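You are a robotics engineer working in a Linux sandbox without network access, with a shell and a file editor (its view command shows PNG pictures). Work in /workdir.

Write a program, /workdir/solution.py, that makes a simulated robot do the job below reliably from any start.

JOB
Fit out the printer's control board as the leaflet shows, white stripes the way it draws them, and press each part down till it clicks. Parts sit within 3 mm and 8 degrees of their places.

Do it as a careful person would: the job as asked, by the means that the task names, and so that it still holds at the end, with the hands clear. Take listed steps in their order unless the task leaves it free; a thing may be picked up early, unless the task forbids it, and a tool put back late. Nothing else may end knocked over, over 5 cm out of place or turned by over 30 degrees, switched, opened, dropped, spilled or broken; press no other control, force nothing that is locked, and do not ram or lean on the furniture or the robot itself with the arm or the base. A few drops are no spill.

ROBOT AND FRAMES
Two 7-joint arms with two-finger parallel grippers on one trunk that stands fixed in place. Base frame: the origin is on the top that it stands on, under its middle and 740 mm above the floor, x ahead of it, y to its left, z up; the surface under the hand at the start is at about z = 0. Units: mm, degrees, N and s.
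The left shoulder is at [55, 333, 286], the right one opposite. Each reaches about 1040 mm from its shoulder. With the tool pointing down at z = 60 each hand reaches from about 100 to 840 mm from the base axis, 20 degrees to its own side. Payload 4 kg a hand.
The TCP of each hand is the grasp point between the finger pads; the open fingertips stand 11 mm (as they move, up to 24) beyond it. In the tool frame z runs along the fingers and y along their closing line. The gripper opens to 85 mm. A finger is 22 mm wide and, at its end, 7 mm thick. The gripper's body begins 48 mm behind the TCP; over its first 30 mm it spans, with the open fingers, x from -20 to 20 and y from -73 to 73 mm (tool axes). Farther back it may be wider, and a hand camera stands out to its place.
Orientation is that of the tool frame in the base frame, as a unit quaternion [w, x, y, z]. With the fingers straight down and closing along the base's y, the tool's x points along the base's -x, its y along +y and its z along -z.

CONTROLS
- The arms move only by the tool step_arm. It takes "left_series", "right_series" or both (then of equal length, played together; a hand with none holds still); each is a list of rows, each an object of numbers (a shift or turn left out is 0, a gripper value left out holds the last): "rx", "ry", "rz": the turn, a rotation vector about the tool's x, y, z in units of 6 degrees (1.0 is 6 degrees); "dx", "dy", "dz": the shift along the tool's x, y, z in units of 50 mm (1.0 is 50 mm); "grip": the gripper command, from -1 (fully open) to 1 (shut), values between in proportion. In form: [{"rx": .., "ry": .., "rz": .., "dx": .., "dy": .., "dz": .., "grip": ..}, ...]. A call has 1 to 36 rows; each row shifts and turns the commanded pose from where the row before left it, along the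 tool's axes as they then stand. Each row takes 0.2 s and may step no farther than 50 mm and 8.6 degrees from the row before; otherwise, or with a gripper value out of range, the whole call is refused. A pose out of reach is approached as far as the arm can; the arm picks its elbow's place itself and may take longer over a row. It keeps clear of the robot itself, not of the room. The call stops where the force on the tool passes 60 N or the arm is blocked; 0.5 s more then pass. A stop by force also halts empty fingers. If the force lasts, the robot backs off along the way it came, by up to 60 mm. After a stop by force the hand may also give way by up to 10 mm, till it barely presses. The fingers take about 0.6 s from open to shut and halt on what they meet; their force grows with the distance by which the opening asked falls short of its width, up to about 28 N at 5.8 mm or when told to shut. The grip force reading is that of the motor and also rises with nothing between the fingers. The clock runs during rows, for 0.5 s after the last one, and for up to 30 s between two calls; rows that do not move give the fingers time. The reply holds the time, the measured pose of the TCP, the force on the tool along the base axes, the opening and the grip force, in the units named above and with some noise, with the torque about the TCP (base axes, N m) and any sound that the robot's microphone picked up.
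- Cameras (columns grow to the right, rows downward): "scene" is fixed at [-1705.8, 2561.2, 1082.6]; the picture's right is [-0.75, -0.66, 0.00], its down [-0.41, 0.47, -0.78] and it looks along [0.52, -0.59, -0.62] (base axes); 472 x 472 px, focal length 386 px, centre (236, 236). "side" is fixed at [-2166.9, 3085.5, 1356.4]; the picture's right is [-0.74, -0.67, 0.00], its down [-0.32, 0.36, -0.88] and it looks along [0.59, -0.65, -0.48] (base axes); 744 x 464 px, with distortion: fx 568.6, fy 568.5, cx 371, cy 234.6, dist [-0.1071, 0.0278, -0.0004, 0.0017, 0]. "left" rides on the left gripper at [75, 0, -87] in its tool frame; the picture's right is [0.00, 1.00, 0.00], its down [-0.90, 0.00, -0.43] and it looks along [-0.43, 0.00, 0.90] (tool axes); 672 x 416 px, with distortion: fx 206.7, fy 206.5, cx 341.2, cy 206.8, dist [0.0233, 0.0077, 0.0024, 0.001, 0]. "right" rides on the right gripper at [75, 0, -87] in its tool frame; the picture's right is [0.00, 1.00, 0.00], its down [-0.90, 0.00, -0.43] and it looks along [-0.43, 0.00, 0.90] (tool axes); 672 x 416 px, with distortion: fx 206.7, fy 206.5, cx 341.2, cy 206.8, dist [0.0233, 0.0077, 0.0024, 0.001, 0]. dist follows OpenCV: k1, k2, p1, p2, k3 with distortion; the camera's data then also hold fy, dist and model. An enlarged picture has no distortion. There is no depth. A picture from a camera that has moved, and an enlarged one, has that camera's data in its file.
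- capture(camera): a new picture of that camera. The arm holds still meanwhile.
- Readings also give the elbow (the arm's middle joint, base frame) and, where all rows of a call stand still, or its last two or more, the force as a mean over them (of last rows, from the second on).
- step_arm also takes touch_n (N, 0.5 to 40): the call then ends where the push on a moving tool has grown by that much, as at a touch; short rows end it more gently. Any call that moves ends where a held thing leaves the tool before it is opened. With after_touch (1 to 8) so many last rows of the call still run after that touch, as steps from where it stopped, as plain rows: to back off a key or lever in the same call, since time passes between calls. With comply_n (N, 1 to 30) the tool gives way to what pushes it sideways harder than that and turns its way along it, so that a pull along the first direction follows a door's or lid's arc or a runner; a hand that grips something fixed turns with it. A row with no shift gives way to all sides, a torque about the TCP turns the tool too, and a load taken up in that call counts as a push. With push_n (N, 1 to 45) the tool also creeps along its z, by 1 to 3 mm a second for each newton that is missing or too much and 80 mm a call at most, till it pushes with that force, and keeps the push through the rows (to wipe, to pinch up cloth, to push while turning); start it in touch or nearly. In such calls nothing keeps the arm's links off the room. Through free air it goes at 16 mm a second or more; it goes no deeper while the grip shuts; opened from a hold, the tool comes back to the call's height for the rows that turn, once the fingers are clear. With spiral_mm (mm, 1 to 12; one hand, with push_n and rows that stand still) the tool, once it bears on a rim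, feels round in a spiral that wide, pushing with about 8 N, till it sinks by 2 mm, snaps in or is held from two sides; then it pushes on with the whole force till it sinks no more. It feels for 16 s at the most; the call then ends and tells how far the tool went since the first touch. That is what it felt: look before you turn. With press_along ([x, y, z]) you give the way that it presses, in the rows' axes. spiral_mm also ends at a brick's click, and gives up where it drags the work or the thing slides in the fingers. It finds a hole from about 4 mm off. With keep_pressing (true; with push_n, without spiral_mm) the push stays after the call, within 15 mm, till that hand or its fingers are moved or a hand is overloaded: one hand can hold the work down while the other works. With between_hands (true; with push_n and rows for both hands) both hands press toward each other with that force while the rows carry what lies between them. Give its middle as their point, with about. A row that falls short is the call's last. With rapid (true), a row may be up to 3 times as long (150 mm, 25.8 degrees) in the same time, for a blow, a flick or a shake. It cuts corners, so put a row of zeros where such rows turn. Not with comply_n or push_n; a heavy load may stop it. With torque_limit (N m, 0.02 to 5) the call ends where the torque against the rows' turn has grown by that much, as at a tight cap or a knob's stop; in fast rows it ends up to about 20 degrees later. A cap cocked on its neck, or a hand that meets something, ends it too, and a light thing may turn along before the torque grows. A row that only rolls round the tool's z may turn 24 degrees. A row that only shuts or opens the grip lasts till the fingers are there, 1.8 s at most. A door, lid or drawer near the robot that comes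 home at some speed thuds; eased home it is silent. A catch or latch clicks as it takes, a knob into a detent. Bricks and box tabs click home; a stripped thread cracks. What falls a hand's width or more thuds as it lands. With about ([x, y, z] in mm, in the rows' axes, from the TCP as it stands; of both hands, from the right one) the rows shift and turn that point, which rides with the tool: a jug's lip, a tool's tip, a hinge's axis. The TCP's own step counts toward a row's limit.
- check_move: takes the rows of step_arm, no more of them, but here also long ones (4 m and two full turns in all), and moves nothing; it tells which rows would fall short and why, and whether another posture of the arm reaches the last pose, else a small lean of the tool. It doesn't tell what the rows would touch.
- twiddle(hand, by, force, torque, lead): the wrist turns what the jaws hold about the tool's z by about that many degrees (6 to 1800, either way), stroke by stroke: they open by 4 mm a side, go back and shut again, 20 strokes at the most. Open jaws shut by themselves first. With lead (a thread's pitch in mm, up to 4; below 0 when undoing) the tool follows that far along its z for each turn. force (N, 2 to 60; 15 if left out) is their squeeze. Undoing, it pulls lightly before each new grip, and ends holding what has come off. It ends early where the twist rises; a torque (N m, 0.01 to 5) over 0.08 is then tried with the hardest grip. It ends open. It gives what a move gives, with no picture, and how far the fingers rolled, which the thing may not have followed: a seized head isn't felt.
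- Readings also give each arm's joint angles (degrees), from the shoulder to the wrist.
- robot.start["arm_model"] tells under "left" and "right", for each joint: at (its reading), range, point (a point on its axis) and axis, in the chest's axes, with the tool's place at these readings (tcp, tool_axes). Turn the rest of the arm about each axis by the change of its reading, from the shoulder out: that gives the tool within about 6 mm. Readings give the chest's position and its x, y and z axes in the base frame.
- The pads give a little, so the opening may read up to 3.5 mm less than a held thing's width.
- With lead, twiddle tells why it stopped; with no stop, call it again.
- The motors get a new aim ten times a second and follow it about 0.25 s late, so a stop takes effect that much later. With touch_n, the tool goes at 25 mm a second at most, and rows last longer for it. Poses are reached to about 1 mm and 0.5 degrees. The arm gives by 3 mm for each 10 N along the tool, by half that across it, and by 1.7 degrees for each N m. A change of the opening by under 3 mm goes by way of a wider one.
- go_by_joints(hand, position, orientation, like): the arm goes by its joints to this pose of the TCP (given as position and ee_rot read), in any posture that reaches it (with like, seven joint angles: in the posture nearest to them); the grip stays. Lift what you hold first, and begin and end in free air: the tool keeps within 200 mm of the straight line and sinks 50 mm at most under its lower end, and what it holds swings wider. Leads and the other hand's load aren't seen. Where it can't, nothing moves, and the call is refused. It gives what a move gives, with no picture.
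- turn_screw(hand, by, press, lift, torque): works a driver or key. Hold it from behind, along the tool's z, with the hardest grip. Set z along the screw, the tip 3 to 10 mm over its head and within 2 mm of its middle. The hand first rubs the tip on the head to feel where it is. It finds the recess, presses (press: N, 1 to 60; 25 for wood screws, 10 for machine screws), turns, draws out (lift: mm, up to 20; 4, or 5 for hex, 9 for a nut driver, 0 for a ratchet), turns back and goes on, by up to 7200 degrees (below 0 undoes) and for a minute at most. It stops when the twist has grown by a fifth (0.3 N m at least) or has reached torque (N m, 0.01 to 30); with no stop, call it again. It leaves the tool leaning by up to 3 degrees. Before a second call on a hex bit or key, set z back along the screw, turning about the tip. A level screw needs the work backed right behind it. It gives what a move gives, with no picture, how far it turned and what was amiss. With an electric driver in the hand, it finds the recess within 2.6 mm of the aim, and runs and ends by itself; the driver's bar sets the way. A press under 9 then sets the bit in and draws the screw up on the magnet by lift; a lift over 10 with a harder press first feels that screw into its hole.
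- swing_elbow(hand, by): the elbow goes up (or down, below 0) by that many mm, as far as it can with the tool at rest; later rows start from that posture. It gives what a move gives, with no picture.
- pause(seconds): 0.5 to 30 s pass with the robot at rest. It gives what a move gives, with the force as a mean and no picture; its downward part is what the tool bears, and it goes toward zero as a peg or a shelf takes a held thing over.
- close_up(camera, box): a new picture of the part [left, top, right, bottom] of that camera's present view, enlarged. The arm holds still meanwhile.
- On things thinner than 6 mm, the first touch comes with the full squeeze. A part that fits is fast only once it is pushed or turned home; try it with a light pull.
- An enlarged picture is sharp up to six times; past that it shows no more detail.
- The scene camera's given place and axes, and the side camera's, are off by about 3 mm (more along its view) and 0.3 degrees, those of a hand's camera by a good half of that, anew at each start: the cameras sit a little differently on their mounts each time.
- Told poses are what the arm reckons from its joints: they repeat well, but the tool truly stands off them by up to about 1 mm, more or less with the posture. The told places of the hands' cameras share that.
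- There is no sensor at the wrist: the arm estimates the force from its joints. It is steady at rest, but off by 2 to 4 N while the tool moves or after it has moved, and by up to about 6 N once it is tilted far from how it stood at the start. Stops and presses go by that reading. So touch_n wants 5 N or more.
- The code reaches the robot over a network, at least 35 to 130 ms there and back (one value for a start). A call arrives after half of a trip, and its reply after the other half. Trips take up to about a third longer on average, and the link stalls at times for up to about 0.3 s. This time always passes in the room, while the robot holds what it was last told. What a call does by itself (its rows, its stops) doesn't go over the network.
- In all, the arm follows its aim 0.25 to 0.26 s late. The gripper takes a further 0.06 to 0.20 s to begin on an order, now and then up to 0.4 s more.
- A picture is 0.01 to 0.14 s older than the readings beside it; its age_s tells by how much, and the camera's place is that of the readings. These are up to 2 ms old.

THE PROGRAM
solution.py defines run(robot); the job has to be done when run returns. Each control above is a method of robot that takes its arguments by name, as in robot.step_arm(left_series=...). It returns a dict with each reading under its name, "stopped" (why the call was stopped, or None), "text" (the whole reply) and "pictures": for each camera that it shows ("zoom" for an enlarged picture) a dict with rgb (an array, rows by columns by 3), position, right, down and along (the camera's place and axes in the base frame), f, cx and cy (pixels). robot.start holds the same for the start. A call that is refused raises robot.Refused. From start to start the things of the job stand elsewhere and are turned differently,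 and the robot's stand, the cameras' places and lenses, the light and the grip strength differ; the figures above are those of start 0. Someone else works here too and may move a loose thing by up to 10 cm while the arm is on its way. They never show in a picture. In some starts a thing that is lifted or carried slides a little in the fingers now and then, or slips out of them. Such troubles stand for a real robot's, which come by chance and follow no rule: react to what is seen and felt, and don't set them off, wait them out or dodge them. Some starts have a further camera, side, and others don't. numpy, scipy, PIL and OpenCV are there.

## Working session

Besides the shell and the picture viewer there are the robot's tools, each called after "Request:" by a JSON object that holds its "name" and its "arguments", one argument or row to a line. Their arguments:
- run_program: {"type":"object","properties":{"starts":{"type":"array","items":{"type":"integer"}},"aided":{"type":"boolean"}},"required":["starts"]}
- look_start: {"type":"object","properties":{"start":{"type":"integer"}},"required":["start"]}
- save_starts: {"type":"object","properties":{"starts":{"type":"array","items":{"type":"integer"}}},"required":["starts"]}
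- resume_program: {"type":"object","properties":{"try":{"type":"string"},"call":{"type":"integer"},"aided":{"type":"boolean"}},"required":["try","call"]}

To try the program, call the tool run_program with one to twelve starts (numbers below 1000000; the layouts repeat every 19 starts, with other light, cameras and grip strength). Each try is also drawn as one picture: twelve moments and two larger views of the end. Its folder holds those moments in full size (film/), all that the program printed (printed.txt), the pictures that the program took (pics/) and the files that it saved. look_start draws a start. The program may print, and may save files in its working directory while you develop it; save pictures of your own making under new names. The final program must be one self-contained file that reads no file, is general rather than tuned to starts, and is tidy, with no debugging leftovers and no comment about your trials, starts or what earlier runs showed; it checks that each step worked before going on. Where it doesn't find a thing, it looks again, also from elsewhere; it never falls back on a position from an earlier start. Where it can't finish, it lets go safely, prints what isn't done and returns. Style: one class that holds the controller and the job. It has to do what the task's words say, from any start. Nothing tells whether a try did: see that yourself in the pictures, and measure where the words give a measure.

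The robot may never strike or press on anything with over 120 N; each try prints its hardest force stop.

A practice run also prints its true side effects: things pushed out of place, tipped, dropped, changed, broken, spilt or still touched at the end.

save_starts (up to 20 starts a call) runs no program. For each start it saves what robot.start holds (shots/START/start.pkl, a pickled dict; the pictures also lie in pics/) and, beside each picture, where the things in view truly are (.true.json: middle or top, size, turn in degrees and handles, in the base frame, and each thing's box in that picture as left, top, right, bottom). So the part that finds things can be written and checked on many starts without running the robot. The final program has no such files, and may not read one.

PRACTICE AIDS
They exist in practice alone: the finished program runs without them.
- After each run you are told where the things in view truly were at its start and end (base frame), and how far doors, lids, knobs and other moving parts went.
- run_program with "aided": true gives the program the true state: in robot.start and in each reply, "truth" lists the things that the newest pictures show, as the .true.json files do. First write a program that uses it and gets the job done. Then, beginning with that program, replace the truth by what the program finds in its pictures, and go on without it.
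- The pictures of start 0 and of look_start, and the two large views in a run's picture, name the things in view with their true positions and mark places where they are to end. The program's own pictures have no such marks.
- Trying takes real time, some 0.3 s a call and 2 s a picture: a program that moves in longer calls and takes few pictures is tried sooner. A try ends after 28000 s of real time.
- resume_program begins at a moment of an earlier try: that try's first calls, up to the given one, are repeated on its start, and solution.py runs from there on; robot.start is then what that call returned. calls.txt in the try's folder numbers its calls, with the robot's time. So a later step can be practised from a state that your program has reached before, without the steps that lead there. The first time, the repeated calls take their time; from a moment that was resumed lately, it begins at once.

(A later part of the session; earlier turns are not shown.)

```bash
cd /workdir && cat src/d_arm.py src/m_motion.py src/n_sight.py src/p_plan.py
```

```text
# ------------------------------------------------------------------ arms and collisions

DOWN = np.diag([-1.0, 1.0, -1.0])
SWIVELS = (0, -25, 25, -50, 50)
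PAD_WIDTH, PAD_LENGTH = 22.0, 37.5


def fingertip(gap):
    """How far the fingertips stand beyond the TCP at an opening."""
    return 24.3 - 57.15 + math.sqrt(57.15 ** 2 - (gap / 2 - 5.5) ** 2)


def hand_model(gap, play=0.0):
    """The gripper with its camera and wrist, in the tool frame, as it opens from gap by play."""
    tip, half, more = fingertip(gap), gap / 2 + play / 4, play / 2
    boxes = [box('hand', 40, 88, -100, -48), box('hand', 76, 76, -150, -100), box('hand', 26, 32, -122, -84, x=-44),
             box('hand', 36, 28, -118, -83, x=80), box('hand', 30, 90, -165, -130, x=53), box('hand', 92, 92, -355, -150)]
    for side in (-1, 1):
        boxes += [box('pad', PAD_WIDTH, 7 + more, tip - PAD_LENGTH, tip, y=side * (half + 3.5)),
                  box('pad', 16, 6.5 + more, tip - PAD_LENGTH, tip - 6, y=side * (half + 10.25)),
                  box('finger', 30, 32 + more, tip - 56, tip - PAD_LENGTH, y=side * (half + 16)),
                  box('finger', 40, 56, tip - 102, tip - 56, y=side * (41 + gap / 12))]
    return model(boxes)


def finger_model(gap):
    """What the hand's own camera sees of it."""
    return model([one for one in hand_model(gap).boxes if one[0] != 'hand'])


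def joint_frames(points, axes, angles):
    """For rows of joint angles, the motion of each link from where it is with all joints at zero."""
    angles = np.atleast_2d(angles)
    frames, frame = [], np.eye(4)
    for point, axis, column in zip(points, axes, angles.T):
        step = np.tile(np.eye(4), (len(angles), 1, 1))
        step[:, :3, :3] = Rotation.from_rotvec(np.outer(column, axis), degrees=True).as_matrix()
        step[:, :3, 3] = point - step[:, :3, :3] @ point
        frame = frame @ step
        frames.append(frame)
    return frames


def read_arm(start, hand):
    """An arm's joints and tool in the base frame, with all joints at zero."""
    told = start['arm_model'][hand]
    chest = pose(start['chest position'], Rotation.from_matrix(np.transpose(start['chest axes'])).as_matrix())
    points, axes = carry(chest, told['point']), unit(told['axis']) @ chest[:3, :3].T
    frames = [frame[0] for frame in joint_frames(points, axes, -np.array(told['at']))]
    tool = chest @ pose(told['tcp'], Rotation.from_matrix(np.transpose(told['tool_axes'])).as_matrix())
    arm = Record(points=np.array([carry(frame, point) for frame, point in zip(frames, points)]),
                 axes=np.array([frame[:3, :3] @ axis for frame, axis in zip(frames, axes)]),
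                 tool=frames[-1] @ tool, limits=np.array(told['range'], float))
    arm.shoulder = np.append(arm.points[0, :2], arm.points[1, 2])
    arm.senses = np.sign(arm.axes[range(7), [2, 1, 2, 1, 2, 1, 2]])
    arm.bends = np.linspace(arm.limits[3, 1], arm.limits[3, 0], 144)
    arm.spans = {}
    for swivel in SWIVELS:
        angles = np.zeros((len(arm.bends), 4))
        angles[:, 2], angles[:, 3] = swivel, arm.bends
        arm.spans[swivel] = joint_frames(arm.points, arm.axes, angles)[3][:, :3] @ np.append(arm.points[5], 1) - arm.shoulder
    return arm


def arm_places(arm, angles):
    """Tool poses, elbows and wrists for rows of joint angles."""
    frames = joint_frames(arm.points, arm.axes, angles)
    return (frames[6] @ arm.tool, frames[2][:, :3] @ np.append(arm.points[3], 1),
            frames[4][:, :3] @ np.append(arm.points[5], 1))


def postures(arm, tools):
    """Elbow-up joint angles that reach each tool pose, and how awkward each is (inf: out of reach)."""
    tools = np.reshape(tools, (-1, 4, 4))
    wrist = tools[:, :3] @ np.append(carry(inverse(arm.tool), arm.points[5]), 1) - arm.shoulder
    reach = np.linalg.norm(wrist, axis=1)
    results = []
    for swivel, spans in arm.spans.items():
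        lengths = np.linalg.norm(spans, axis=1)
        x, y, z = (np.interp(reach, lengths, column) for column in spans.T)
        raised = np.arccos(np.clip(wrist[:, 2] / np.hypot(x, z), -1, 1))
        heading = np.arctan2(wrist[:, 1], wrist[:, 0]) - np.arctan2(y, np.hypot(x, z) * np.sin(raised))
        angles = np.zeros((len(tools), 7))
        angles[:, :2] = np.degrees([heading, raised - np.arctan2(x, z)]).T * arm.senses[:2]
        angles[:, 2], angles[:, 3] = swivel, np.interp(reach, lengths, arm.bends)
        forearm = joint_frames(arm.points, arm.axes, angles[:, :4])[3][:, :3, :3]
        rest = forearm.transpose(0, 2, 1) @ tools[:, :3, :3] @ arm.tool[:3, :3].T
        for sign in (1, -1):
            angles[:, 4:] = arm.senses[4:] * np.degrees([
                np.arctan2(sign * rest[:, 1, 2], sign * rest[:, 0, 2]), sign * np.arccos(np.clip(rest[:, 2, 2], -1, 1)),
                np.arctan2(sign * rest[:, 2, 1], -sign * rest[:, 2, 0])]).T
            results.append(angles.copy())
    angles = np.stack(results, 1)
    spare = np.minimum(angles - arm.limits[:, 0], arm.limits[:, 1] - angles)
    awkward = (np.square(np.maximum(0, 1 - spare / (25, 25, 25, 14, 30, 20, 30))).sum(2) * 4
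               + abs(angles[..., 2]) / 60 + np.square(angles[..., 4] / 130) + (angles[..., 5] < 0) * 0.5
               + 4 * np.square(np.maximum(0, 1 - abs(angles[..., 5]) / 30))
               + 4 * np.square(np.maximum(0, 1 - angles[..., 3] / 40)))
    awkward[(spare < 4).any(2) | (angles[..., 3] < 14)] = np.inf
    return angles, awkward


def solids(shape, frames, margins):
    """A model's boxes at each of some poses, as oriented boxes that want a margin round them."""
    frames = np.reshape(frames, (-1, 1, 4, 4))
    middles = np.column_stack([(shape.low + shape.high) / 2, np.ones(len(shape.low))])
    centres = (frames[..., :3, :] @ middles[..., None])[..., 0]
    count = centres.shape[:2]
    return (centres, np.broadcast_to(frames[..., :3, :3], (*count, 3, 3)),
            np.broadcast_to((shape.high - shape.low) / 2, (*count, 3)), np.broadcast_to(margins, count))


def rods(starts, ends, radius, margin):
    """Oriented boxes round the links from starts to ends."""
    along = unit(ends - starts)
    side = unit(np.cross(along, (0.01, 0.02, 1.0)))
    halves = np.column_stack([np.full((len(along), 2), radius), np.linalg.norm(ends - starts, axis=1) / 2 + radius])
    return (((starts + ends) / 2)[:, None], np.stack([side, np.cross(along, side), along], -1)[:, None],
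            halves[:, None], np.full((len(along), 1), margin))


def together(groups):
    return tuple(np.concatenate(arrays, 1) for arrays in zip(*groups))


def clearance(bodies, obstacles, enough=8.0):
    """For each set of bodies, the least room (up to enough) beyond the margins to the obstacles."""
    centres, axes, halves, margins = bodies
    extent = (abs(axes) @ halves[..., None])[..., 0] + margins[..., None] + enough
    far_centres, far_axes, far_halves, far_margins = (array[0] for array in obstacles)
    far_extent = (abs(far_axes) @ far_halves[..., None])[..., 0] + far_margins[:, None]
    about = ((far_centres + far_extent > (centres - extent).min((0, 1), initial=np.inf))
             & (far_centres - far_extent < (centres + extent).max((0, 1), initial=-np.inf))).all(1)
    far_centres, far_axes, far_halves, far_margins, far_extent = (
        array[about] for array in (far_centres, far_axes, far_halves, far_margins, far_extent))
    near = np.ones((*margins.shape, len(far_margins)), bool)
    for k in range(3):
        near &= abs(centres[..., k, None] - far_centres[:, k]) < extent[..., k, None] + far_extent[:, k]
    row, body, other = np.nonzero(near)
    own = axes[row, body].transpose(0, 2, 1)
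    turned, offset = own @ far_axes[other], (own @ (far_centres[other] - centres[row, body])[..., None])[..., 0]
    theirs = turned.transpose(0, 2, 1)
    lines = np.concatenate([np.broadcast_to(np.eye(3), theirs.shape), theirs] + [np.cross(axis, theirs) for axis in np.eye(3)], 1)
    lengths = np.linalg.norm(lines, axis=2)
    gaps = (abs(lines @ offset[..., None]) - abs(lines) @ halves[row, body][..., None]
            - abs(lines @ turned) @ far_halves[other][..., None])[..., 0]
    gaps = np.where(lengths > 1e-3, gaps / np.maximum(lengths, 1e-3), -np.inf).max(1, initial=-np.inf)
    result = np.full(len(centres), enough)
    np.minimum.at(result, row, gaps - margins[row, body] - far_margins[other])
    return result



def grasps(body):
    """The ways to pinch a part's body: tool poses in its frame, widths, and a cost for a poor hold."""
    tools, widths, costs = [], [], []
    for axis, sign, lean in itertools.product(np.flatnonzero(body.size[:2] < 60), (1, -1), range(-180, 180, 15)):
        width, length, height = body.size[[axis, 1 - axis, 2]]
        closing = sign * np.eye(3)[axis]
        axes = np.column_stack([np.cross(closing, -Z), closing, -Z]) @ turn(Y, lean)
        along, up = (line.ravel() for line in np.meshgrid(*(np.arange(0.25, size, 0.5) - size / 2 for size in (length, height))))
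        face = (np.outer(along, np.eye(3)[1 - axis]) + np.outer(up, Z)) @ axes
        for side, depth in itertools.product(range(-9, 10, 3), np.arange(-6, min(12, face[:, 2].max() + 2), 0.7)):
            pinched = (abs(face[:, 0] - side) < PAD_WIDTH / 2) & (face[:, 2] < depth)
            area = pinched.sum() / 4
            if area > 14:
                tools.append(pose(body.middle + axes @ (side, 0, depth - fingertip(width)), axes))
                widths.append(width)
                costs.append(120 / area + abs(along[pinched].mean()) / 3 + abs(side) / 30 + 0.3 * axis)
    return Record(tools=np.array(tools), widths=np.array(widths), costs=np.array(costs))

# ------------------------------------------------------------------ the controller and the job

HANDS = ('left', 'right')
OTHER = {'left': 'right', 'right': 'left'}
SIDE = {'left': 1, 'right': -1}
WIDE_OPEN = 85.0
MOST_LEAN = 68.0
HOVER = 45.0
HAND_MARGINS = {'pad': 0.0, 'finger': 2.0, 'hand': 6.0}


def fixture(boxes, margin, frame=None):
    return Record(shape=model(boxes), frame=pose() if frame is None else frame, margin=margin)


class BoardFitter:
    """Finds the parts, brings each into a hold that suits its place, and presses it home."""

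    def __init__(self, robot):
        self.robot = robot
        self.state = robot.start
        self.arms = {hand: read_arm(robot.start, hand) for hand in HANDS}
        self.aim = {hand: self.tool(hand) for hand in HANDS}
        self.lens = {hand: self.view_from(robot.start['pictures'][hand]) for hand in HANDS}
        self.mount = {hand: inverse(self.tool(hand)) @ self.lens[hand].pose for hand in HANDS}
        self.mount_error = {hand: pose() for hand in HANDS}
        self.held = {hand: None for hand in HANDS}
        self.random = np.random.default_rng(0)
        self.board = None
        self.parts = [Record(name=f'{colour} {name}', colour=colour, kind=KINDS[name], kind_name=name, step=step,
                             seat=pose(seat), frame=None, fitted=False)
                      for step, entries in enumerate(STEPS) for colour, name, seat in entries]
        for one in KINDS.values():
            one.grasps = grasps(one.body)
        self.fixtures = {
            'bench': fixture([box('', 3000, 3000, -50, 0)], 0.0),
            'columns': fixture([box('', 90, 90, 0, 335, *arm.shoulder[:2]) for arm in self.arms.values()], 10.0),
            'mast': fixture([box('', 110, 110, 0, 900, 0)], 10.0),
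            'unseen': fixture([box('', 900, 3000, 0, 110, 550), box('', 500, 3000, 0, 280, 800)], 10.0)}

    # -------------------------------------------------------------- readings

    def tool(self, hand):
        w, x, y, z = self.state[hand + '_ee_rot']
        return pose(self.state[hand + '_position'], Rotation.from_quat((x, y, z, w)).as_matrix())

    def joints(self, hand):
        return np.array(self.state[hand + '_joint angles'], float)

    def gap(self, hand):
        return self.state[hand + '_finger_gap']

    def force(self, hand):
        return np.array(self.state[hand + '_contact_force'], float)

    @staticmethod
    def view_from(picture):
        axes = Rotation.from_matrix(np.transpose([picture['right'], picture['down'], picture['along']])).as_matrix()
        return Record(rgb=np.asarray(picture['rgb'], np.float32), pose=pose(picture['position'], axes),
                      fx=picture['f'], fy=picture.get('fy', picture['f']),
                      cx=picture['cx'] - 0.5, cy=picture['cy'] - 0.5, dist=picture.get('dist'))

    def camera(self, hand, tool):
        """The whole view that a hand's camera has at a tool pose."""
        return Record(**{**vars(self.lens[hand]), 'pose': tool @ self.mount_error[hand] @ self.mount[hand]})

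    def zoom(self, hand, window):
        """An enlarged picture of a part of the camera's view."""
        reply = self.robot.close_up(camera=hand, box=[int(round(edge)) for edge in window])
        view = self.view_from(reply['pictures']['zoom'])
        view.tool = pose(self.state[hand + '_position'], view.pose[:3, :3] @ self.mount[hand][:3, :3].T)
        view.hand, view.gap = hand, self.gap(hand)
        view.pose = view.tool @ self.mount_error[hand] @ self.mount[hand]
        return view

    def look_at(self, hand, points):
        """The largest picture that holds all of these points."""
        camera = self.camera(hand, self.tool(hand))
        size = np.array(camera.rgb.shape[1::-1], float)
        pixels = project(camera, points)
        half = size / 2 * np.clip((np.ptp(pixels, axis=0) / size).max(), 1 / 6, 1)
        centre = np.clip((pixels.min(0) + pixels.max(0)) / 2, half, size - half)
        return self.zoom(hand, [*(centre - half), *(centre + half)])

    # -------------------------------------------------------------- keeping clear

    def links(self, hand, angles):
        _, elbows, wrists = arm_places(self.arms[hand], angles)
        return together([rods(elbows, wrists, 42, 10), rods(0.6 * self.arms[hand].shoulder + 0.4 * elbows, elbows, 45, 10)])

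    def arm_bodies(self, hand, angles, gap):
        return together([self.hand_bodies(arm_places(self.arms[hand], angles)[0], gap), self.links(hand, angles)])

    @staticmethod
    def hand_bodies(tools, gap, play=0.0):
        shape = hand_model(gap, play)
        return solids(shape, tools, [HAND_MARGINS[paint] for paint in shape.paints])

    def obstacles(self, without=(), idle=None):
        """All that stands in the way, but for some parts; with idle, also that arm as it stands."""
        groups = [solids(thing.shape, thing.frame, thing.margin) for thing in self.fixtures.values()]
        if self.board is not None:
            groups.append(solids(BOARD, self.board, 0.3))
        for part in self.parts:
            if part.frame is not None and not any(part is other for other in without):
                groups.append(solids(part.kind.solid, part.frame, 0.5 if part.fitted else 1.5))
        if idle:
            *arm, margins = self.arm_bodies(idle, self.joints(idle), self.gap(idle))
            groups.append((*arm, margins + 25))
        return together(groups)

    def route_room(self, hand, route, obstacles):
        """The least room along a route of postures, allowing for tight spots at its two ends."""
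        angles = np.vstack([np.linspace(a, b, 2 + int(abs(b - a) @ (1, 1, 0.7, 0.7, 0.4, 0.5, 0.2) / 1.5))
                            for a, b in zip(route, route[1:])])
        bodies = self.arm_bodies(hand, angles, self.gap(hand))
        if self.held[hand]:
            part, hold = self.held[hand]
            bodies = together([bodies, solids(part.kind.solid, arm_places(self.arms[hand], angles)[0] @ hold, 2.0)])
        room = clearance(bodies, obstacles, 14.0)
        ramp = np.arange(len(room))
        wanted = np.minimum(12.0, np.minimum(room[0] - 1.5 + 0.7 * ramp, room[-1] - 1.5 + 0.7 * ramp[::-1]))
        return (room - wanted).min()

    def find_route(self, hand, goal):
        """Postures that lead clear of everything from the present one to goal, or None."""
        arm, start = self.arms[hand], self.joints(hand)
        obstacles = self.obstacles(idle=OTHER[hand])
        if self.route_room(hand, [start, goal], obstacles) >= 0:
            return [start, goal]

        def eased(angles, lift, pull):
            tool = arm_places(arm, angles)[0][0]
            inward = unit((arm.shoulder - tool[:3, 3]) * (1, 1, 0))
            options, awkward = postures(arm, shifted(tool, lift * Z + pull * inward))
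            distance = np.where(np.isfinite(awkward[0]), abs(options[0] - angles).max(1), np.inf)
            return options[0, distance.argmin()] if distance.min() < 70 else angles

        routes = []
        for lift, pull in itertools.product((30, 70, 140, 220, 320), (0, 70, 150, -70)):
            first, middle, last = (eased(angles, lift, pull) for angles in (start, (start + goal) / 2, goal))
            up, down = eased(start, lift, 0), eased(goal, lift, 0)
            routes += [[start, middle, goal], [start, first, goal], [start, last, goal], [start, first, last, goal],
                       [start, first, middle, last, goal], [start, up, middle, down, goal]]
        for _ in range(60):
            middle = (start + goal) / 2 + self.random.normal(size=7) * (25, 20, 10, 20, 30, 30, 60)
            middle = np.clip(middle, arm.limits[:, 0] + 10, arm.limits[:, 1] - 10)
            routes.append([start, eased(start, 80, 0), middle, eased(goal, 80, 0), goal])
        routes.sort(key=lambda route: abs(np.diff(route, axis=0)[:, :4]).sum() + 15 * len(route))
        return next((route for route in routes if self.route_room(hand, route, obstacles) >= 0), None)

    def hops(self, hand, start, goal):
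        """Cuts a joint move into pieces over which the tool keeps near its straight line."""
        places = arm_places(self.arms[hand], np.linspace(start, goal, 17))[0][:, :3, 3]
        stray = np.linalg.norm(places - np.linspace(places[0], places[-1], 17), axis=1).max()
        if stray < 120 and places[:, 2].min() > min(places[0, 2], places[-1, 2]) - 25:
            return [goal]
        return self.hops(hand, start, (start + goal) / 2) + self.hops(hand, (start + goal) / 2, goal)

    # -------------------------------------------------------------- moving

    def travel(self, hand, target):
        """Takes the tool through free air to a pose, in a good posture. Tells whether it got there."""
        arm = self.arms[hand]
        options, awkward = postures(arm, target)
        cost = awkward[0] + abs(options[0] - self.joints(hand)).max(1) / 120
        cost[clearance(self.arm_bodies(hand, options[0], self.gap(hand)), self.obstacles(idle=OTHER[hand])) < -1] = np.inf
        for choice in np.argsort(cost)[:min(3, np.isfinite(cost).sum())]:
            route = self.find_route(hand, options[0, choice])
            if route is None:
                continue
            stops = [stop for a, b in zip(route, route[1:]) if abs(b - a).max() > 1 for stop in self.hops(hand, a, b)]
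            tools = [arm_places(arm, stop)[0][0] for stop in stops[:-1]] + [target]
            try:
                return all(self.go(hand, tool, stop) for tool, stop in zip(tools, stops or [route[-1]]))
            except self.robot.Refused:
                continue
        return False

    def go(self, hand, target, like):
        x, y, z, w = Rotation.from_matrix(target[:3, :3]).as_quat().tolist()
        self.state = self.robot.go_by_joints(hand=hand, position=target[:3, 3].tolist(), orientation=[w, x, y, z],
                                             like=like.tolist())
        return self.arrived(hand, target)

    def arrived(self, hand, target):
        """Keeps track of the pose that the arm is aiming for, and tells whether the move ran through."""
        distance, turned = apart(target, self.tool(hand))
        through = not self.state['stopped'] and distance < 4 + 0.4 * np.linalg.norm(self.force(hand)) and turned < 4
        self.aim[hand] = target if through else self.tool(hand)
        return through

    def slide(self, hand, target, pace=20.0, **stops):
        """Moves the tool straight to a pose, pace mm a row. Tells whether it got there."""
        start = self.aim[hand]
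        distance, turned = apart(start, target)
        count = max(1, math.ceil(distance / pace), math.ceil(turned / 6))
        spin = start[:3, :3].T @ turn_between(start, target) / count
        rows = []
        for k in range(count):
            axes = start[:3, :3] @ Rotation.from_rotvec(k * spin, degrees=True).as_matrix()
            shift = axes.T @ (target[:3, 3] - start[:3, 3]) / count
            rows.append(dict(zip(('dx', 'dy', 'dz', 'rx', 'ry', 'rz'), [*(shift / 50).tolist(), *(spin / 6).tolist()])))
        for first in range(0, count, 36):
            self.state = self.robot.step_arm(**{hand + '_series': rows[first:first + 36]}, **stops)
            if self.state['stopped']:
                break
        return self.arrived(hand, target)

    def set_gap(self, hand, gap):
        grip = float(np.clip(1 - 2 * gap / WIDE_OPEN, -1, 1))
        self.state = self.robot.step_arm(**{hand + '_series': [{'grip': grip}]})

    def park(self, hand):
        """Takes an arm out to its own side, where the other has the bench to itself."""
        place = self.arms[hand].shoulder * (1, 1, 0) + (40, SIDE[hand] * 380, 300)
        if np.linalg.norm(self.tool(hand)[:3, 3] - place) < 30:
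            return
        targets = [pose(place, turn(Z, yaw) @ DOWN) for yaw in range(0, 360, 30)]
        options, awkward = postures(self.arms[hand], targets)
        cost = (awkward + abs(options - self.joints(hand)).sum(2) / 100).min(1)
        if not any(self.travel(hand, targets[k]) for k in np.argsort(cost)[:3]):
            raise RuntimeError(f'the {hand} arm found no way out of the work')

    # -------------------------------------------------------------- looking

    def calibrate(self, hand):
        """Finds how the camera truly sits on its mount from where it sees the open finger pads."""
        half, tip, tool = 42.6, fingertip(85.2), self.tool(hand)
        edges = np.array([[(11, half + 1, tip - 2.1), (11, half + 6, tip - 2.1)], [(-6, half, tip), (6, half, tip)]]
                         + [[(11, half + y, tip - 7), (11, half + y, tip - 23)] for y in (2.15, 7.25)])
        pads = [edges * (1, side, 1) + (-0.87, 0, 0.35) for side in (-1, 1)]
        self.mount_error[hand] = pose()
        views = [self.look_at(hand, carry(tool, pad.mean((0, 1)) + 22 * (CORNERS - 0.5))) for pad in pads]
        offset = np.zeros(3)
        for step in (0.8, 0.25, 0.06):
            offsets = offset + step * np.array(list(itertools.product(range(-7, 8), repeat=3)))
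            support = sum(line_support(view, carry(view.tool, pad + offsets[:, None, None]), max(1, 5 * step)).sum(1)
                          for view, pad in zip(views, pads))
            offset = offsets[support.argmax()]
        self.mount_error[hand] = pose(-offset)

    # -------------------------------------------------------------- choosing a hold

    @staticmethod
    def way_out(tools):
        """The direction in which open fingers come to and leave a part: between the vertical and their own."""
        closing = tools[..., :3, 1]
        return unit(unit(Z - closing[..., 2:] * closing) - tools[..., :3, 2])

    def backed_off(self, tools, distance):
        tools = tools.copy()
        tools[..., :3, 3] += distance * self.way_out(tools)
        return tools

    def finger_costs(self, tools, widths, obstacles, play):
        """For tool poses at a part, what their lean and lack of room cost; inf where the hand doesn't fit."""
        lean = np.degrees(np.arccos(np.clip(-tools[:, 2, 2], -1, 1)))
        costs = np.where(lean < MOST_LEAN, np.square(lean / 55), np.inf)
        for width, distance in itertools.product(np.unique(widths), (0, 8, 20, HOVER)):
            some = np.flatnonzero(np.isfinite(costs) & (widths == width))
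            room = clearance(self.hand_bodies(self.backed_off(tools[some], distance), width, play), obstacles, 2.5)
            costs[some] += np.where(room < 0.4, np.inf, 0.2 * np.square(2.5 - room))
        return costs

    def arm_costs(self, hand, tools, obstacles):
        """For tool poses at a part, how awkward the arm is there and just above; inf where it can't be."""
        costs = np.zeros(len(tools))
        for distance in (0, HOVER):
            options, awkward = postures(self.arms[hand], self.backed_off(tools, distance))
            best = options[np.arange(len(tools)), awkward.argmin(1)]
            room = clearance(self.links(hand, best), obstacles)
            costs = np.maximum(costs, np.where(room < 0, np.inf, awkward.min(1)))
        return costs

    def reach_costs(self, part, frame, play):
        """For each hand, the cost of each grasp of a part that stands at a pose."""
        ways, obstacles = part.kind.grasps, self.obstacles(without=[part])
        tools = frame @ ways.tools
        fingers = self.finger_costs(tools, ways.widths, obstacles, play)
        some = np.flatnonzero(np.isfinite(fingers))
        costs = {hand: fingers.copy() for hand in HANDS}
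        for hand in HANDS if len(some) else ():
            costs[hand][some] += self.arm_costs(hand, tools[some], obstacles)
        return costs
```

```bash
cd /workdir && cat dev/dv.py dev/paints.py dev/t_lib.py dev/t_survey.py dev/build.sh; tail -n +2 dev/t2.py | grep -v '^TRUTHS' | tail -n 110 | cut -c1-220
```

```text
import sys,pickle,glob,time; sys.path.insert(0,'/workdir/dev')
from mont import mont
open('/tmp/all.py','w').write(''.join(open(_f).read() for _f in sorted(glob.glob('/workdir/src/[a-z]_*.py')))); exec(compile(open('/tmp/all.py').read(),'/tmp/all.py','exec'))
np.set_printoptions(precision=2,suppress=True,linewidth=170)
def load(f): return pickle.load(open(f,'rb'))
def mkview(p):
    R=Rotation.from_matrix(np.array([p['right'],p['down'],p['along']]).T).as_matrix()
    return Record(rgb=p['rgb'].astype(np.float32),pose=pose(p['position'],R),fx=p['f'],fy=p.get('fy',p['f']),cx=p['cx']-.5,cy=p['cy']-.5,dist=p.get('dist'))
def draw(view,items,occ=(),size=None,pad=25,gain=1.3):
    im=np.clip(view.rgb[:,:,::-1]*gain,0,255).astype(np.uint8); k=2
    im=cv2.resize(im,None,fx=k,fy=k,interpolation=cv2.INTER_CUBIC); Q=[]
    for shape,frame in items:
        e=visible_edges(view,shape,frame,occ); q=(project(view,carry(frame,e.points))+.5)*k-.5
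        Q.append((project(view,carry(frame,shape.corners))+.5)*k)
        for a in q: cv2.circle(im,(int(round(a[0])),int(round(a[1]))),1,(0,255,255),-1)
    if size:
        Q=np.vstack(Q); c=(Q.min(0)+Q.max(0))/2; h=(Q.max(0)-Q.min(0)).max()/2+pad; s=size/2/h
        im=cv2.warpAffine(cv2.GaussianBlur(im,(0,0),max(.3,.35/s)),np.array([[s,0,size/2-s*c[0]],[0,s,size/2-s*c[1]]]),(size,size),flags=cv2.INTER_LINEAR)
    return im
def unpack(d):
    v=Record(**d); v.rgb=cv2.imdecode(v.rgb,1).astype(np.float32); return v
def show(im,name='m',gain=1):
    cv2.imwrite(f'/workdir/pics/{name}.png',np.clip(im[...,::-1]*gain,0,255).astype(np.uint8))
exec(open('/workdir/dev/dv.py').read())
def tname(c,k): return {'processor module':'processor module','relay':'bed relay','fan bridge':'fan bridge'}.get(k,f'{c} {k}')
def bench_colour(views):
    px=np.log(np.vstack([v.rgb[::8,::8].reshape(-1,3) for v in views])+6); ch=px-px.mean(1,keepdims=True)
    blue=ch[:,2]-ch[:,0]; c=np.median(px[blue>np.percentile(blue,80)],0)
    for _ in range(5):
        m=(np.linalg.norm(ch-(c-c.mean()),axis=1)<.06)&(abs(px.mean(1)-c.mean())<.4); c=np.median(px[m],0)
    return c
def calib(V):
    half,tip=42.6,fingertip(85.2)
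    edges = np.array([[(11, half + 1, tip - 2.1), (11, half + 6, tip - 2.1)], [(-6, half, tip), (6, half, tip)]]+ [[(11, half + y, tip - 7), (11, half + y, tip - 23)] for y in (2.15, 7.25)])
    pads = [edges * (1, side, 1) + (-0.87, 0, 0.35) for side in (-1, 1)]; offset=np.zeros(3)
    for step in (0.8, 0.25, 0.06):
        offsets = offset + step * np.array(list(itertools.product(range(-7, 8), repeat=3)))
        support = sum(line_support(view, carry(view.tool, pad + offsets[:, None, None]), max(1, 5 * step)).sum(1) for view, pad in zip(V, pads))
        offset = offsets[support.argmax()]
    return pose(-offset)
def survey(f):
    d=load(f); A=[unpack(v) for v in d['views'] if v['tag']!='leaflet']; V=[v for v in A if v.tag=='survey']
    for h in HANDS:
        E=calib([v for v in A if v.tag=='finger' and v.hand==h][:2]); c=bench_colour([v for v in V if v.hand==h])
        for v in V:
            if v.hand==h: v.pose=v.tool@E@inverse(v.tool)@v.pose; v.bench=c
    return d,V
def pixels(v,shape,F,n=70):
    q=project(v,carry(F,shape.corners))
    if not inside(v,q).all(): return {}
    lo,hi=q.min(0).astype(int),q.max(0).astype(int)+1; st=max(1,(hi-lo).max()//n)
    g=np.stack(np.meshgrid(np.arange(lo[0],hi[0],st),np.arange(lo[1],hi[1],st)),-1); r=rays_through(v,g).reshape(-1,3)
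    dist,w,face=cast(shape,carry(inverse(F),v.pose[:3,3]),r@F[:3,:3]); ok=np.isfinite(dist)
    ok[ok]=~hidden(v,v.pose[:3,3]+r[ok]*dist[ok,None],[(finger_model(v.gap),v.tool)])
    lab=np.where(ok,np.array(shape.paints)[w],'').reshape(g.shape[:2]); c=v.rgb[g[...,1],g[...,0]]
    return {p:c[ndimage.binary_erosion(lab==p)] for p in set(shape.paints)}
FS=sorted(glob.glob('/workdir/runs/01[01]_start*/survey.pkl'))
if __name__=='__main__' and len(sys.argv)>1 and sys.argv[1]=='go':
    S={}
    def add(k,c,v):
        if len(c): S.setdefault(k,[]).append(np.log(c[np.random.permutation(len(c))[:60]]+6)-v.bench)
    for f in FS:
        d,V=survey(f); print(f[-22:],[np.exp(v.bench).round() for v in V[::12]])
        for st in STEPS:
            for c,k,_ in st:
                t=d['truth'][tname(c,k)]; K=KINDS[k]
                if t['tilt'] not in (0,) and k!='fuse' or (k=='fuse' and t['tilt']!=90): continue
                best=None; W=[v for v in V if inside(v,project(v,np.array(t['centre'])),25)]
                for R in ([turn(Z,t['yaw'])] if k!='fuse' else [turn(Z,t['yaw']+a)@turn(Y,90) for a in (0,90,180,270)]):
                    F,s=refine(W,K.looks,pose(np.array(t['centre'])-R@K.looks.middle,R),(2,2,1,1,1,2),(3,2,1.5))
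                    if best is None or s>best[1]: best=F,s
                if best[1]<.5: continue
                for v in W:
                    for p,col in pixels(v,K.looks,best[0]).items(): add(c+' '+k[:4] if p=='own' else p,col,v)
        for n,shape in (('control board',model([box('pcb',176,120,20,21.6),box('rim',200,144,0,13)]+[('socket',*b[1:]) for b in SOCKETS])),('left module tray',model([box('tray',150,220,0,4)])),('right module tray',model([box('tray',150,220,0,4)]))):
            if n in d['truth']:
                t=d['truth'][n]
                for v in V:
                    for p,col in pixels(v,shape,pose((*t['centre'][:2],0),turn(Z,t['yaw'])),150).items(): add(p,col,v)
    S={k:np.vstack(v) for k,v in S.items()}; pickle.dump(S,open('/workdir/dev/paints.pkl','wb'))

import pickle,time
np.set_printoptions(precision=2,suppress=True,linewidth=170)
class Dev(BoardFitter):
    def __init__(s,robot):
        super().__init__(robot); s.out=[]; s.T={}; s.L=open('log.txt','w'); s.note(robot.start)
    def note(s,r):
        for t in r.get('truth',[]): s.T[t['name']]=t
    def log(s,*a): print(*a,file=s.L,flush=True)
    def st(s,hand,tag=''):
        r=s.state; s.log(tag,'t',r['time'],'p',s.tool(hand)[:3,3],'F',s.force(hand),'gap',s.gap(hand),r[hand+'_finger_force'],r['stopped'],{k:v for k,v in r.items() if not k.startswith(('left','right')) and k not in('text','pictures','truth','time','stopped')})
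    def zoom(s,hand,window):
        v=super().zoom(hand,window); d=dict(vars(v)); d['rgb']=cv2.imencode('.png',v.rgb.astype(np.uint8))[1]; d['tag']=getattr(s,'tag',''); s.out.append(d); v.rec=d; return v
    def save(s): pickle.dump(dict(views=s.out,truth=s.T),open('data.pkl','wb'))
    def begin(s,hand):
        cu=s.robot.close_up
        def cu2(**k):
            r=cu(**k); s.note(r); return r
        s.robot.close_up=cu2
        for h in HANDS:
            p=s.tool(h)[:3,3]; s.slide(h,pose((min(p[0],420),p[1],360),DOWN),40)
        s.park(OTHER[hand]); s.tag='finger'; s.calibrate(hand); s.log('mount',s.mount_error[hand][:3,3])
    def leaflet(s,x,y):
        del s.fixtures['unseen']
        s.fixtures['leaflet']=fixture([box('',200-k*22,430,0,44*(k+1),x+k*11,y) for k in range(6)],8)
        s.fixtures['wall']=fixture([box('',100,3000,0,900,790)],8)
    def part(s,name): return next(p for p in s.parts if p.name==name)
    def tpose(s,name,kind):
        t=s.T[name]; R=turn(Z,t['yaw']); return pose(np.array(t['centre'])-R@kind.looks.middle,R)
    def over(s,hand,point,yaw,height,lean=0):
        R=turn(Z,yaw)@DOWN@turn(Y,lean); return pose(np.array(point)-R@(20,0,height),R)
    def layout(s):
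        p=np.r_[s.robot.start['left_position'],s.robot.start['right_position']]
        k=min(TRUTHS,key=lambda k:np.linalg.norm(np.r_[TRUTHS[k][0],TRUTHS[k][1]]-p)); s.T={**TRUTHS[k][2],**s.T}; return k
def tname(p): return {'blue processor module':'processor module','yellow relay':'bed relay','pale fan bridge':'fan bridge'}.get(p.name,p.name)

def run(robot):
    import pickle,time
    cu=robot.close_up
    def cu2(**k):
        r=cu(**k)
        for t in r.get('truth',[]): T.setdefault(t['name'],t)
        return r
    robot.close_up=cu2
    f=BoardFitter(robot); out=[]; t0=time.time(); T={}
    def keep(v,tag):
        d=dict(vars(v)); d['rgb']=cv2.imencode('.png',v.rgb.astype(np.uint8))[1]; d['tag']=tag; out.append(d)
        for t in f.state.get('truth',[]): T.setdefault(t['name'],t)
    for h in HANDS:
        t=f.tool(h); p=t[:3,3]; f.slide(h,pose((min(p[0],420),p[1],360),DOWN),40)
    f.park('right')
    for h,views in (('left',((700,-90),(400,-90),(380,90))),('right',((-420,90),(-100,90),(-60,-90)))):
        for i,(y,yaw) in enumerate(views):
            ok=f.travel(h,pose((390,y+np.sign(yaw)*75,430),turn(Z,yaw)@DOWN)); ok or print('FAIL',h,y,yaw)
            for x in (131,331):
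                for r in (0,112): keep(f.zoom(h,[x,r,x+220,r+136]),'survey')
            if i==0:
                keep(f.zoom(h,[190,205,302,275]),'finger'); keep(f.zoom(h,[380,205,492,275]),'finger')
                f.set_gap(h,30); keep(f.zoom(h,[275,205,407,287]),'finger'); f.set_gap(h,85)
        if h=='left': f.park(h)
    lf=T.get('board leaflet')
    if lf:
        c=np.array(lf['centre']); ok=f.travel('right',pose((400,c[1],340),turn(Y,-15)@DOWN))
        for u,z,w in ((52,195,50),(-105,50,70)):
            m=np.array([c[0]-96+z*.51,c[1]+u,z]); keep(f.look_at('right',[m+(20,w,40),m-(20,w,40)]),'leaflet')
    pickle.dump(dict(views=out,truth=T,start=robot.start),open('survey.pkl','wb')); print('real',time.time()-t0)
#!/bin/bash
# build.sh [dev-tail]  -> solution.py
cd /workdir; cat src/[a-z]_*.py > solution.py; [ -n "$1" ] && cat dev/$1 >> solution.py; python3 -m py_compile solution.py

import pickle,time
np.set_printoptions(precision=2,suppress=True,linewidth=170)
class Dev(BoardFitter):
    def __init__(s,robot):
        super().__init__(robot); s.out=[]; s.T={}; s.L=open('log.txt','w'); s.note(robot.start)
    def note(s,r):
        for t in r.get('truth',[]): s.T[t['name']]=t
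    def log(s,*a): print(*a,file=s.L,flush=True)
    def st(s,hand,tag=''):
        r=s.state; s.log(tag,'t',r['time'],'p',s.tool(hand)[:3,3],'F',s.force(hand),'gap',s.gap(hand),r[hand+'_finger_force'],r['stopped'],{k:v for k,v in r.items() if not k.startswith(('left','right')) and k not in('tex
    def zoom(s,hand,window):
        v=super().zoom(hand,window); d=dict(vars(v)); d['rgb']=cv2.imencode('.png',v.rgb.astype(np.uint8))[1]; d['tag']=getattr(s,'tag',''); s.out.append(d); v.rec=d; return v
    def save(s): pickle.dump(dict(views=s.out,truth=s.T),open('data.pkl','wb'))
    def begin(s,hand):
        cu=s.robot.close_up
        def cu2(**k):
            r=cu(**k); s.note(r); return r
        s.robot.close_up=cu2
        for h in HANDS:
            p=s.tool(h)[:3,3]; s.slide(h,pose((min(p[0],420),p[1],360),DOWN),40)
        s.park(OTHER[hand]); s.tag='finger'; s.calibrate(hand); s.log('mount',s.mount_error[hand][:3,3])
    def leaflet(s,x,y):
        del s.fixtures['unseen']
        s.fixtures['leaflet']=fixture([box('',200-k*22,430,0,44*(k+1),x+k*11,y) for k in range(6)],8)
        s.fixtures['wall']=fixture([box('',100,3000,0,900,790)],8)
    def part(s,name): return next(p for p in s.parts if p.name==name)
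    def tpose(s,name,kind):
        t=s.T[name]; R=turn(Z,t['yaw']); return pose(np.array(t['centre'])-R@kind.looks.middle,R)
    def over(s,hand,point,yaw,height,lean=0):
        R=turn(Z,yaw)@DOWN@turn(Y,lean); return pose(np.array(point)-R@(20,0,height),R)
    def layout(s):
        p=np.r_[s.robot.start['left_position'],s.robot.start['right_position']]
        k=min(TRUTHS,key=lambda k:np.linalg.norm(np.r_[TRUTHS[k][0],TRUTHS[k][1]]-p)); s.T={**TRUTHS[k][2],**s.T}; return k
def tname(p): return {'blue processor module':'processor module','yellow relay':'bed relay','pale fan bridge':'fan bridge'}.get(p.name,p.name)
def run(robot):
    f=Dev(robot)
    try: body(f)
    finally: f.save()
def body(f):
    f.log('layout',f.layout()); f.begin('left'); f.calibrate('right'); f.log(f.mount_error['right'][:3,3])
    t=f.T['control board']; f.board=pose((*t['centre'][:2],0),turn(Z,t['yaw']))
    f.leaflet(*f.T['board leaflet']['centre'][:2])
    for n in ('left module tray','right module tray'):
        if n in f.T: t=f.T[n]; f.fixtures[n]=fixture([box('',160,230,0,4)]+[box('',160,4,0,14,0,y) for y in (-113,113)]+[box('',4,230,0,14,x) for x in (-78,78)],.5,pose((*t['centre'][:2],0),turn(Z,t['yaw'])))
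    for p in f.parts:
        if tname(p) in f.T: p.frame=f.tpose(tname(p),p.kind)
    for name in ('red motor driver','red heat sink','blue processor module','grey terminal plug','pale fan bridge'):
        p=f.part(name); f.tag=name; f.log('=====',name)
        if f.T[tname(p)]['tilt']: continue
        pc=f.reach_costs(p,p.frame,8); best=None
        for tu in p.kind.turns:
            sc=f.reach_costs(p,f.board@p.seat@tu,4)
            for h in HANDS:
                tot=pc[h]+sc[h]+p.kind.grasps.costs; g=tot.argmin()
                if best is None or tot[g]<best[0]: best=(tot[g],h,g,tu)
        c,h,g,tu=best; G=p.kind.grasps.tools[g]; w=p.kind.grasps.widths[g]; f.log(c,h,G[:3,1:].T.ravel())
        if not np.isfinite(c): continue
        f.park(OTHER[h]); f.set_gap(h,w+8); P=p.frame
        if not f.travel(h,f.backed_off(P@G,45)): f.log('no travel'); continue
        f.zoom(h,[100,0,572,290]); P=f.tpose(tname(p),p.kind)
        sz=max(p.kind.looks.size)+12
        v=f.look_at(h,carry(P,p.kind.looks.middle+sz*(CORNERS-.5))); occ=[(finger_model(f.gap(h)),v.tool)]
        P2,s=refine([v],p.kind.looks,P,(5,5,1,.3,.3,5),(3,2,1,.6,.4),occ); f.log('fit',P2[:3,3]-P[:3,3],turn_between(P,P2),s); v.rec['fit']=P2
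        P3,s=refine([v],p.kind.looks,P2,occluders=occ); f.log('free fit',P3[:3,3]-P2[:3,3],turn_between(P2,P3),s)
        f.slide(h,f.backed_off(P2@G,8)); f.slide(h,P2@G,4); f.st(h,f'at {(inverse(P2@G)@f.tool(h))[:3,3]}'); f.set_gap(h,0); f.st(h,'grip')
        hold=inverse(f.tool(h))@P2; f.slide(h,shifted(f.aim[h],50*Z)); f.st(h,'lift'); p.frame=None
        f.held[h]=(p,hold)
        for k in range(3):
            S=f.board@p.seat@tu; ok=f.travel(h,shifted(S@inverse(hold),45*Z)); f.log('travel',ok)
            f.zoom(h,[0,0,672,416]); t=f.T['control board']
            if np.linalg.norm(np.array(t['centre'][:2])-f.board[:2,3])<3: break
            f.log('board moved'); f.board=pose((*t['centre'][:2],0),turn(Z,t['yaw']))
        if not ok: return
        B=f.board
        for dz in (45,12):
            if dz<45: f.slide(h,shifted(S@inverse(hold),dz*Z),10)
            v=f.look_at(h,carry(f.tool(h)@hold,p.kind.looks.middle+sz*(CORNERS-.5))); occ=[(finger_model(f.gap(h)),v.tool)]
            Q,s=refine([v],p.kind.looks,v.tool@hold,(1,1,1,3,3,3),occluders=occ); v.rec['fit']=Q
            h2=inverse(v.tool)@Q; f.log('hold',h2[:3,3]-hold[:3,3],turn_between(hold,h2),s); hold=h2
            v=f.look_at(h,carry(S,110*(CORNERS-.5)*(1,1,0)))
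            B2,s=refine([v],BOARD,B,(2,2,1,.2,.2,.5),(2,1.5,1,.6),occluders=occ+[(p.kind.looks,Q)]+[(q.kind.looks,q.frame) for q in f.parts if q.fitted]); v.rec['board']=B2
            f.log('board',(B2@p.seat-B@p.seat)[:3,3],turn_between(B,B2),s,B2[2,3]); S=B2@p.seat@tu; B=B2
        f.board=B
        for dz in (8,5,2,-1,-4,-7,-10,-13,-16,-4,0,2,4,6,8,10,4,0,-4,-8,-12):
            f.slide(h,shifted(S@inverse(hold),dz*Z),2); f.log(f'in {dz}',carry(inverse(S),(f.tool(h)@hold)[:3,3]),f.force(h),f.gap(h),f.state['stopped'],[l for l in f.state['text'].split('\n') if not l.startswith(('left'
        v=f.look_at(h,carry(S,50*(CORNERS-.5))); f.log(f.T.get(tname(p)))
        f.slide(h,f.tool(h)); f.set_gap(h,w+4); f.st(h,'open'); f.held[h]=None; f.slide(h,f.backed_off(f.aim[h],45),8)
        v=f.look_at(h,carry(S,50*(CORNERS-.5))); f.log(f.T.get(tname(p)),S[:3,3]); p.frame=S; p.fitted=True
```

```bash
cd /workdir && head -c 7000 tab.txt; ls runs; cat dev/mont.py
```

```text
== 0 [205.2, 780.8, 295.2] [375.7, 28.3, 326.3] ['scene', 'right', 'left', 'side'] [-0.1, -0.1, 285.7]
   control board [348, 462, 21] [200, 144, 41] 57 0 
   purple motor driver [490, 369, 7] [19, 25, 14] 169 0 
   green motor driver [425, 868, 7] [19, 25, 14] 173 0 
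   red motor driver [401, 651, 11] [19, 25, 14] 23 0 
   orange motor driver [213, 657, 7] [19, 25, 14] -109 0 
   processor module [347, 301, 7] [22, 42, 15] -136 0 
   bed relay [165, 103, 12] [19, 22, 24] -19 0 
   blue fuse [468, 314, 3] [5, 19, 19] 63 90 
   red fuse [296, 177, 7] [5, 19, 19] -142 90 
   green terminal plug [426, 311, 12] [16, 16, 23] 111 0 
   grey terminal plug [355, 168, 16] [16, 16, 23] -129 0 
   purple heat sink [507, 706, 7] [13, 13, 13] -12 0 
   green heat sink [175, 595, 7] [13, 13, 13] -137 0 
   red heat sink [245, 827, 7] [13, 13, 13] 139 0 
   orange heat sink [337, 846, 7] [13, 13, 13] -125 0 
   fan bridge [594, 814, 24] [162, 44, 47] 103 0 
== 1 [415.1, 197.3, 293.5] [429.6, -164.4, 292.2] ['scene', 'right', 'left', 'side'] [-0.0, -0.0, 285.7]
   control board [464, 18, 21] [200, 144, 41] -89 0 
   red motor driver [325, 87, 7] [19, 25, 14] -67 0 
   orange motor driver [299, 137, 7] [19, 25, 14] 142 0 
   processor module [287, 11, 7] [22, 42, 15] -97 0 
   bed relay [571, -283, 12] [19, 22, 24] -172 0 
   red fuse [337, -9, 3] [5, 19, 19] 27 90 
   green terminal plug [244, -242, 8] [16, 16, 23] -11 90 
   grey terminal plug [244, -179, 8] [16, 16, 23] 85 90 
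   purple heat sink [651, 267, 7] [13, 13, 13] 25 0 
   green heat sink [233, 239, 7] [13, 13, 13] -146 0 
   red heat sink [271, 93, 7] [13, 13, 13] -22 0 
   orange heat sink [333, 453, 7] [13, 13, 13] -30 0 
   fan bridge [573, 422, 24] [162, 44, 47] -127 0 
   right module tray [391, -184, 7] [160, 230, 14] -93 0 
   left module tray [368, 300, 7] [160, 230, 14] -90 0 
   board leaflet [632, 21, 133] [420, 193, 265] -89 0 
== 2 [398.5, 500.5, 285.4] [371.6, 59.7, 328.0] ['scene', 'right', 'left', 'side'] [0.2, 0.0, 285.9]
   control board [364, 113, 21] [200, 144, 41] -91 0 
   purple motor driver [231, 193, 7] [19, 25, 14] -109 0 
   green motor driver [608, 453, 7] [19, 25, 14] -36 0 
   red motor driver [561, 439, 7] [19, 25, 14] 47 0 
   orange motor driver [244, 321, 14] [19, 25, 14] 176 22 
   processor module [86, -48, 7] [22, 42, 15] 145 0 
   bed relay [214, 62, 12] [19, 22, 24] 38 0 
   blue fuse [255, 8, 3] [5, 19, 19] 164 90 
   red fuse [150, 49, 3] [5, 19, 19] -75 90 
   green terminal plug [87, -112, 12] [16, 16, 23] -125 0 
   grey terminal plug [178, 141, 12] [16, 16, 23] -1 0 
   green heat sink [305, 504, 7] [13, 13, 13] 142 0 
   red heat sink [285, 253, 7] [13, 13, 13] -139 0 
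   fan bridge [438, 460, 24] [162, 44, 47] -90 0 
   board leaflet [532, 111, 133] [420, 193, 265] -91 0 
   left module tray [271, 388, 7] [160, 230, 14] -95 0 
== 3 [428.0, 166.8, 300.6] [474.5, -265.2, 296.5] ['scene', 'right', 'left', 'side'] [-0.1, -0.0, 286.0]
   control board [189, -31, 21] [200, 144, 41] 93 0 
   purple motor driver [327, 59, 7] [19, 25, 14] -173 0 
   green motor driver [388, 205, 11] [19, 25, 14] 123 180 
   red motor driver [253, 302, 11] [19, 25, 14] -143 180 
   orange motor driver [429, -52, 7] [19, 25, 14] -151 0 
   processor module [359, -178, 15] [22, 42, 15] 175 12 
   bed relay [306, -372, 12] [19, 22, 24] -15 0 
   red fuse [211, -181, 9] [5, 19, 19] 177 107 
   green terminal plug [393, -305, 16] [16, 16, 23] -41 0 
   grey terminal plug [211, -290, 12] [16, 16, 23] 131 90 
   purple heat sink [331, 361, 7] [13, 13, 13] 121 0 
   green heat sink [418, 66, 7] [13, 13, 13] -71 0 
   red heat sink [399, 297, 11] [13, 13, 13] -174 0 
   orange heat sink [268, 430, 7] [13, 13, 13] -151 0 
   fan bridge [314, 118, 24] [162, 44, 47] -4 0 
   board leaflet [579, -12, 133] [420, 193, 265] -89 0 
== 4 [432.8, 615.3, 277.2] [373.5, 44.9, 347.6] ['scene', 'right', 'left', 'side'] [0.0, 0.1, 285.9]
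   control board [417, 102, 21] [200, 144, 41] -90 0 
   purple motor driver [281, 15, 7] [19, 25, 14] -78 0 
   green motor driver [273, 197, 7] [19, 25, 14] -129 0 
   orange motor driver [399, 331, 11] [19, 25, 14] -142 0 
   processor module [215, 147, 7] [22, 42, 15] 129 0 
   bed relay [219, 63, 12] [19, 22, 24] 90 0 
   blue fuse [402, -203, 11] [5, 19, 19] 1 61 
   red fuse [352, -71, 7] [5, 19, 19] -89 90 
   green terminal plug [305, 55, 12] [16, 16, 23] -29 0 
   grey terminal plug [293, -272, 12] [16, 16, 23] 89 0 
   purple heat sink [289, 477, 7] [13, 13, 13] 21 0 
   green heat sink [223, 286, 11] [13, 13, 13] -101 0 
   red heat sink [191, 257, 7] [13, 13, 13] -29 0 
   orange heat sink [153, 344, 7] [13, 13, 13] 162 0 
   fan bridge [554, 422, 24] [162, 44, 47] 51 0 
   board leaflet [586, 102, 133] [420, 193, 265] -90 0 
== 5 [513.4, 360.4, 267.2] [437.8, -140.5, 309.3] ['scene', 'right', 'left', 'side'] [0.1, 0.2, 285.8]
   control board [458, -50, 21] [200, 144, 41] -90 0 
   purple motor driver [429, 375, 7] [19, 25, 14] 68 0 
   green motor driver [387, 150, 11] [19, 25, 14] 81 0 
   red motor driver [362, 328, 7] [19, 25, 14] -115 180 
   orange motor driver [327, 56, 7] [19, 25, 14] 26 0 
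   processor module [423, -384, 15] [22, 42, 15] 160 12 
   bed relay [174, -158, 12] [19, 22, 24] 72 0 
   blue fuse [334, -165, 3] [5, 19, 19] -120 90 
   green terminal plug [438, -186, 12] [16, 16, 23] -54 0 
   grey terminal plug [225, -176, 12] [16, 16, 23] -156 0 
   purple heat sink [304, 96, 7] [13, 13, 13] -155 0 
   green heat sink [417, 194, 11] [13, 13, 13] 155 0 
   red heat sink [282, -89, 7] [13, 13, 13] -106 0 
   orange heat sink [303, -18, 7] [13, 13, 13] 7 0 
   fan bridge [556, 316, 24] [162, 44, 47] -63 0 
   board leaflet [626, -50, 133] [420, 193, 265] -90 0 
== 6 [451.2, 435.4, 345.9] [375.4, -14.9, 331.3] ['scene', 'right', 'left', 'side'] [0.1, 0.2, 285.8]
   control board [339, 82, 21] [200, 144, 41] -17 0 
   purple motor driver [294, 277, 11] [19, 25, 14] -2 0 
   green motor driver [437, 354, 15] [19, 25, 14] 103 35 
   red motor driver [563, 471, 7] [19, 25, 14] 76 0 
   orange motor driver [359, 291, 11] [19, 25, 14] 89 0 
   processor module [283, -291, 7] [22, 42, 15] -119 0 
   bed relay [229, -170, 16] [19, 22, 24] -157 0 
   blue fuse [439, -47, 3] [5, 19, 19] 20 90 
   green terminal plug [154, 107, 12] [16, 16, 23] -134 0 
   purple heat sink [183, 160, 7] [13, 13, 13] 132 0 
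   green heat sink [179, 208, 7] [13, 13, 13] 164 0 
   red heat sink [169, 10, 7] [13, 13, 13] 18 0 
   orange heat sink [309, 207, 7] [13, 13, 13] -45 0 
   fan bridge [576, 396, 24] [162, 44, 47] 179 0 
   board leaflet [576, 100, 133] [420, 193, 265] -90 0 
   right module tray [328, -143, 7] [160, 230, 14] -89 0 
== 7 [426.4, 172.2, 311.8] [505.2, -203.2, 281.0] ['scene', 'right', 'left', 'side'] [0.1, 0.1, 285.7]
   control board [454, -63, 21] [200, 144, 41] -90 0 
   purple motor driver [316, 83, 7] [19, 25, 14] 164 0 
   green motor driver [446, 212, 11] [19, 25, 1002_start1
003_start1
004_start1
005_start20
006_start1
007_start18
008_start22
009_start22
010_start19
010_start20
010_start21
010_start23
010_start24
010_start25
010_start26
010_start27
010_start28
010_start29
010_start30
010_start31
011_start32
011_start33
011_start34
011_start35
011_start36
011_start37
011_start41
012_start19
013_start19
013_start23
014_start19
014_start23
015_start19
import cv2,numpy as np,sys
def mont(files,out,cols=3,scale=0.75,rot=False,crop=None):
    I=[]
    for f in files:
        a=cv2.imread(f) if isinstance(f,str) else f
        if crop: a=a[crop[1]:crop[3],crop[0]:crop[2]]
        if rot: a=a[::-1,::-1]
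        I.append(cv2.resize(a,None,fx=scale,fy=scale,interpolation=cv2.INTER_AREA))
    h=max(a.shape[0] for a in I); w=max(a.shape[1] for a in I)
    I=[cv2.copyMakeBorder(a,0,h-a.shape[0],0,w-a.shape[1],0) for a in I]
    while len(I)%cols: I.append(I[0]*0)
    cv2.imwrite(out,np.vstack([np.hstack(I[i:i+cols]) for i in range(0,len(I),cols)]))
if __name__=='__main__':
    mont(sys.argv[4:],sys.argv[1],int(sys.argv[2]),float(sys.argv[3]))
```

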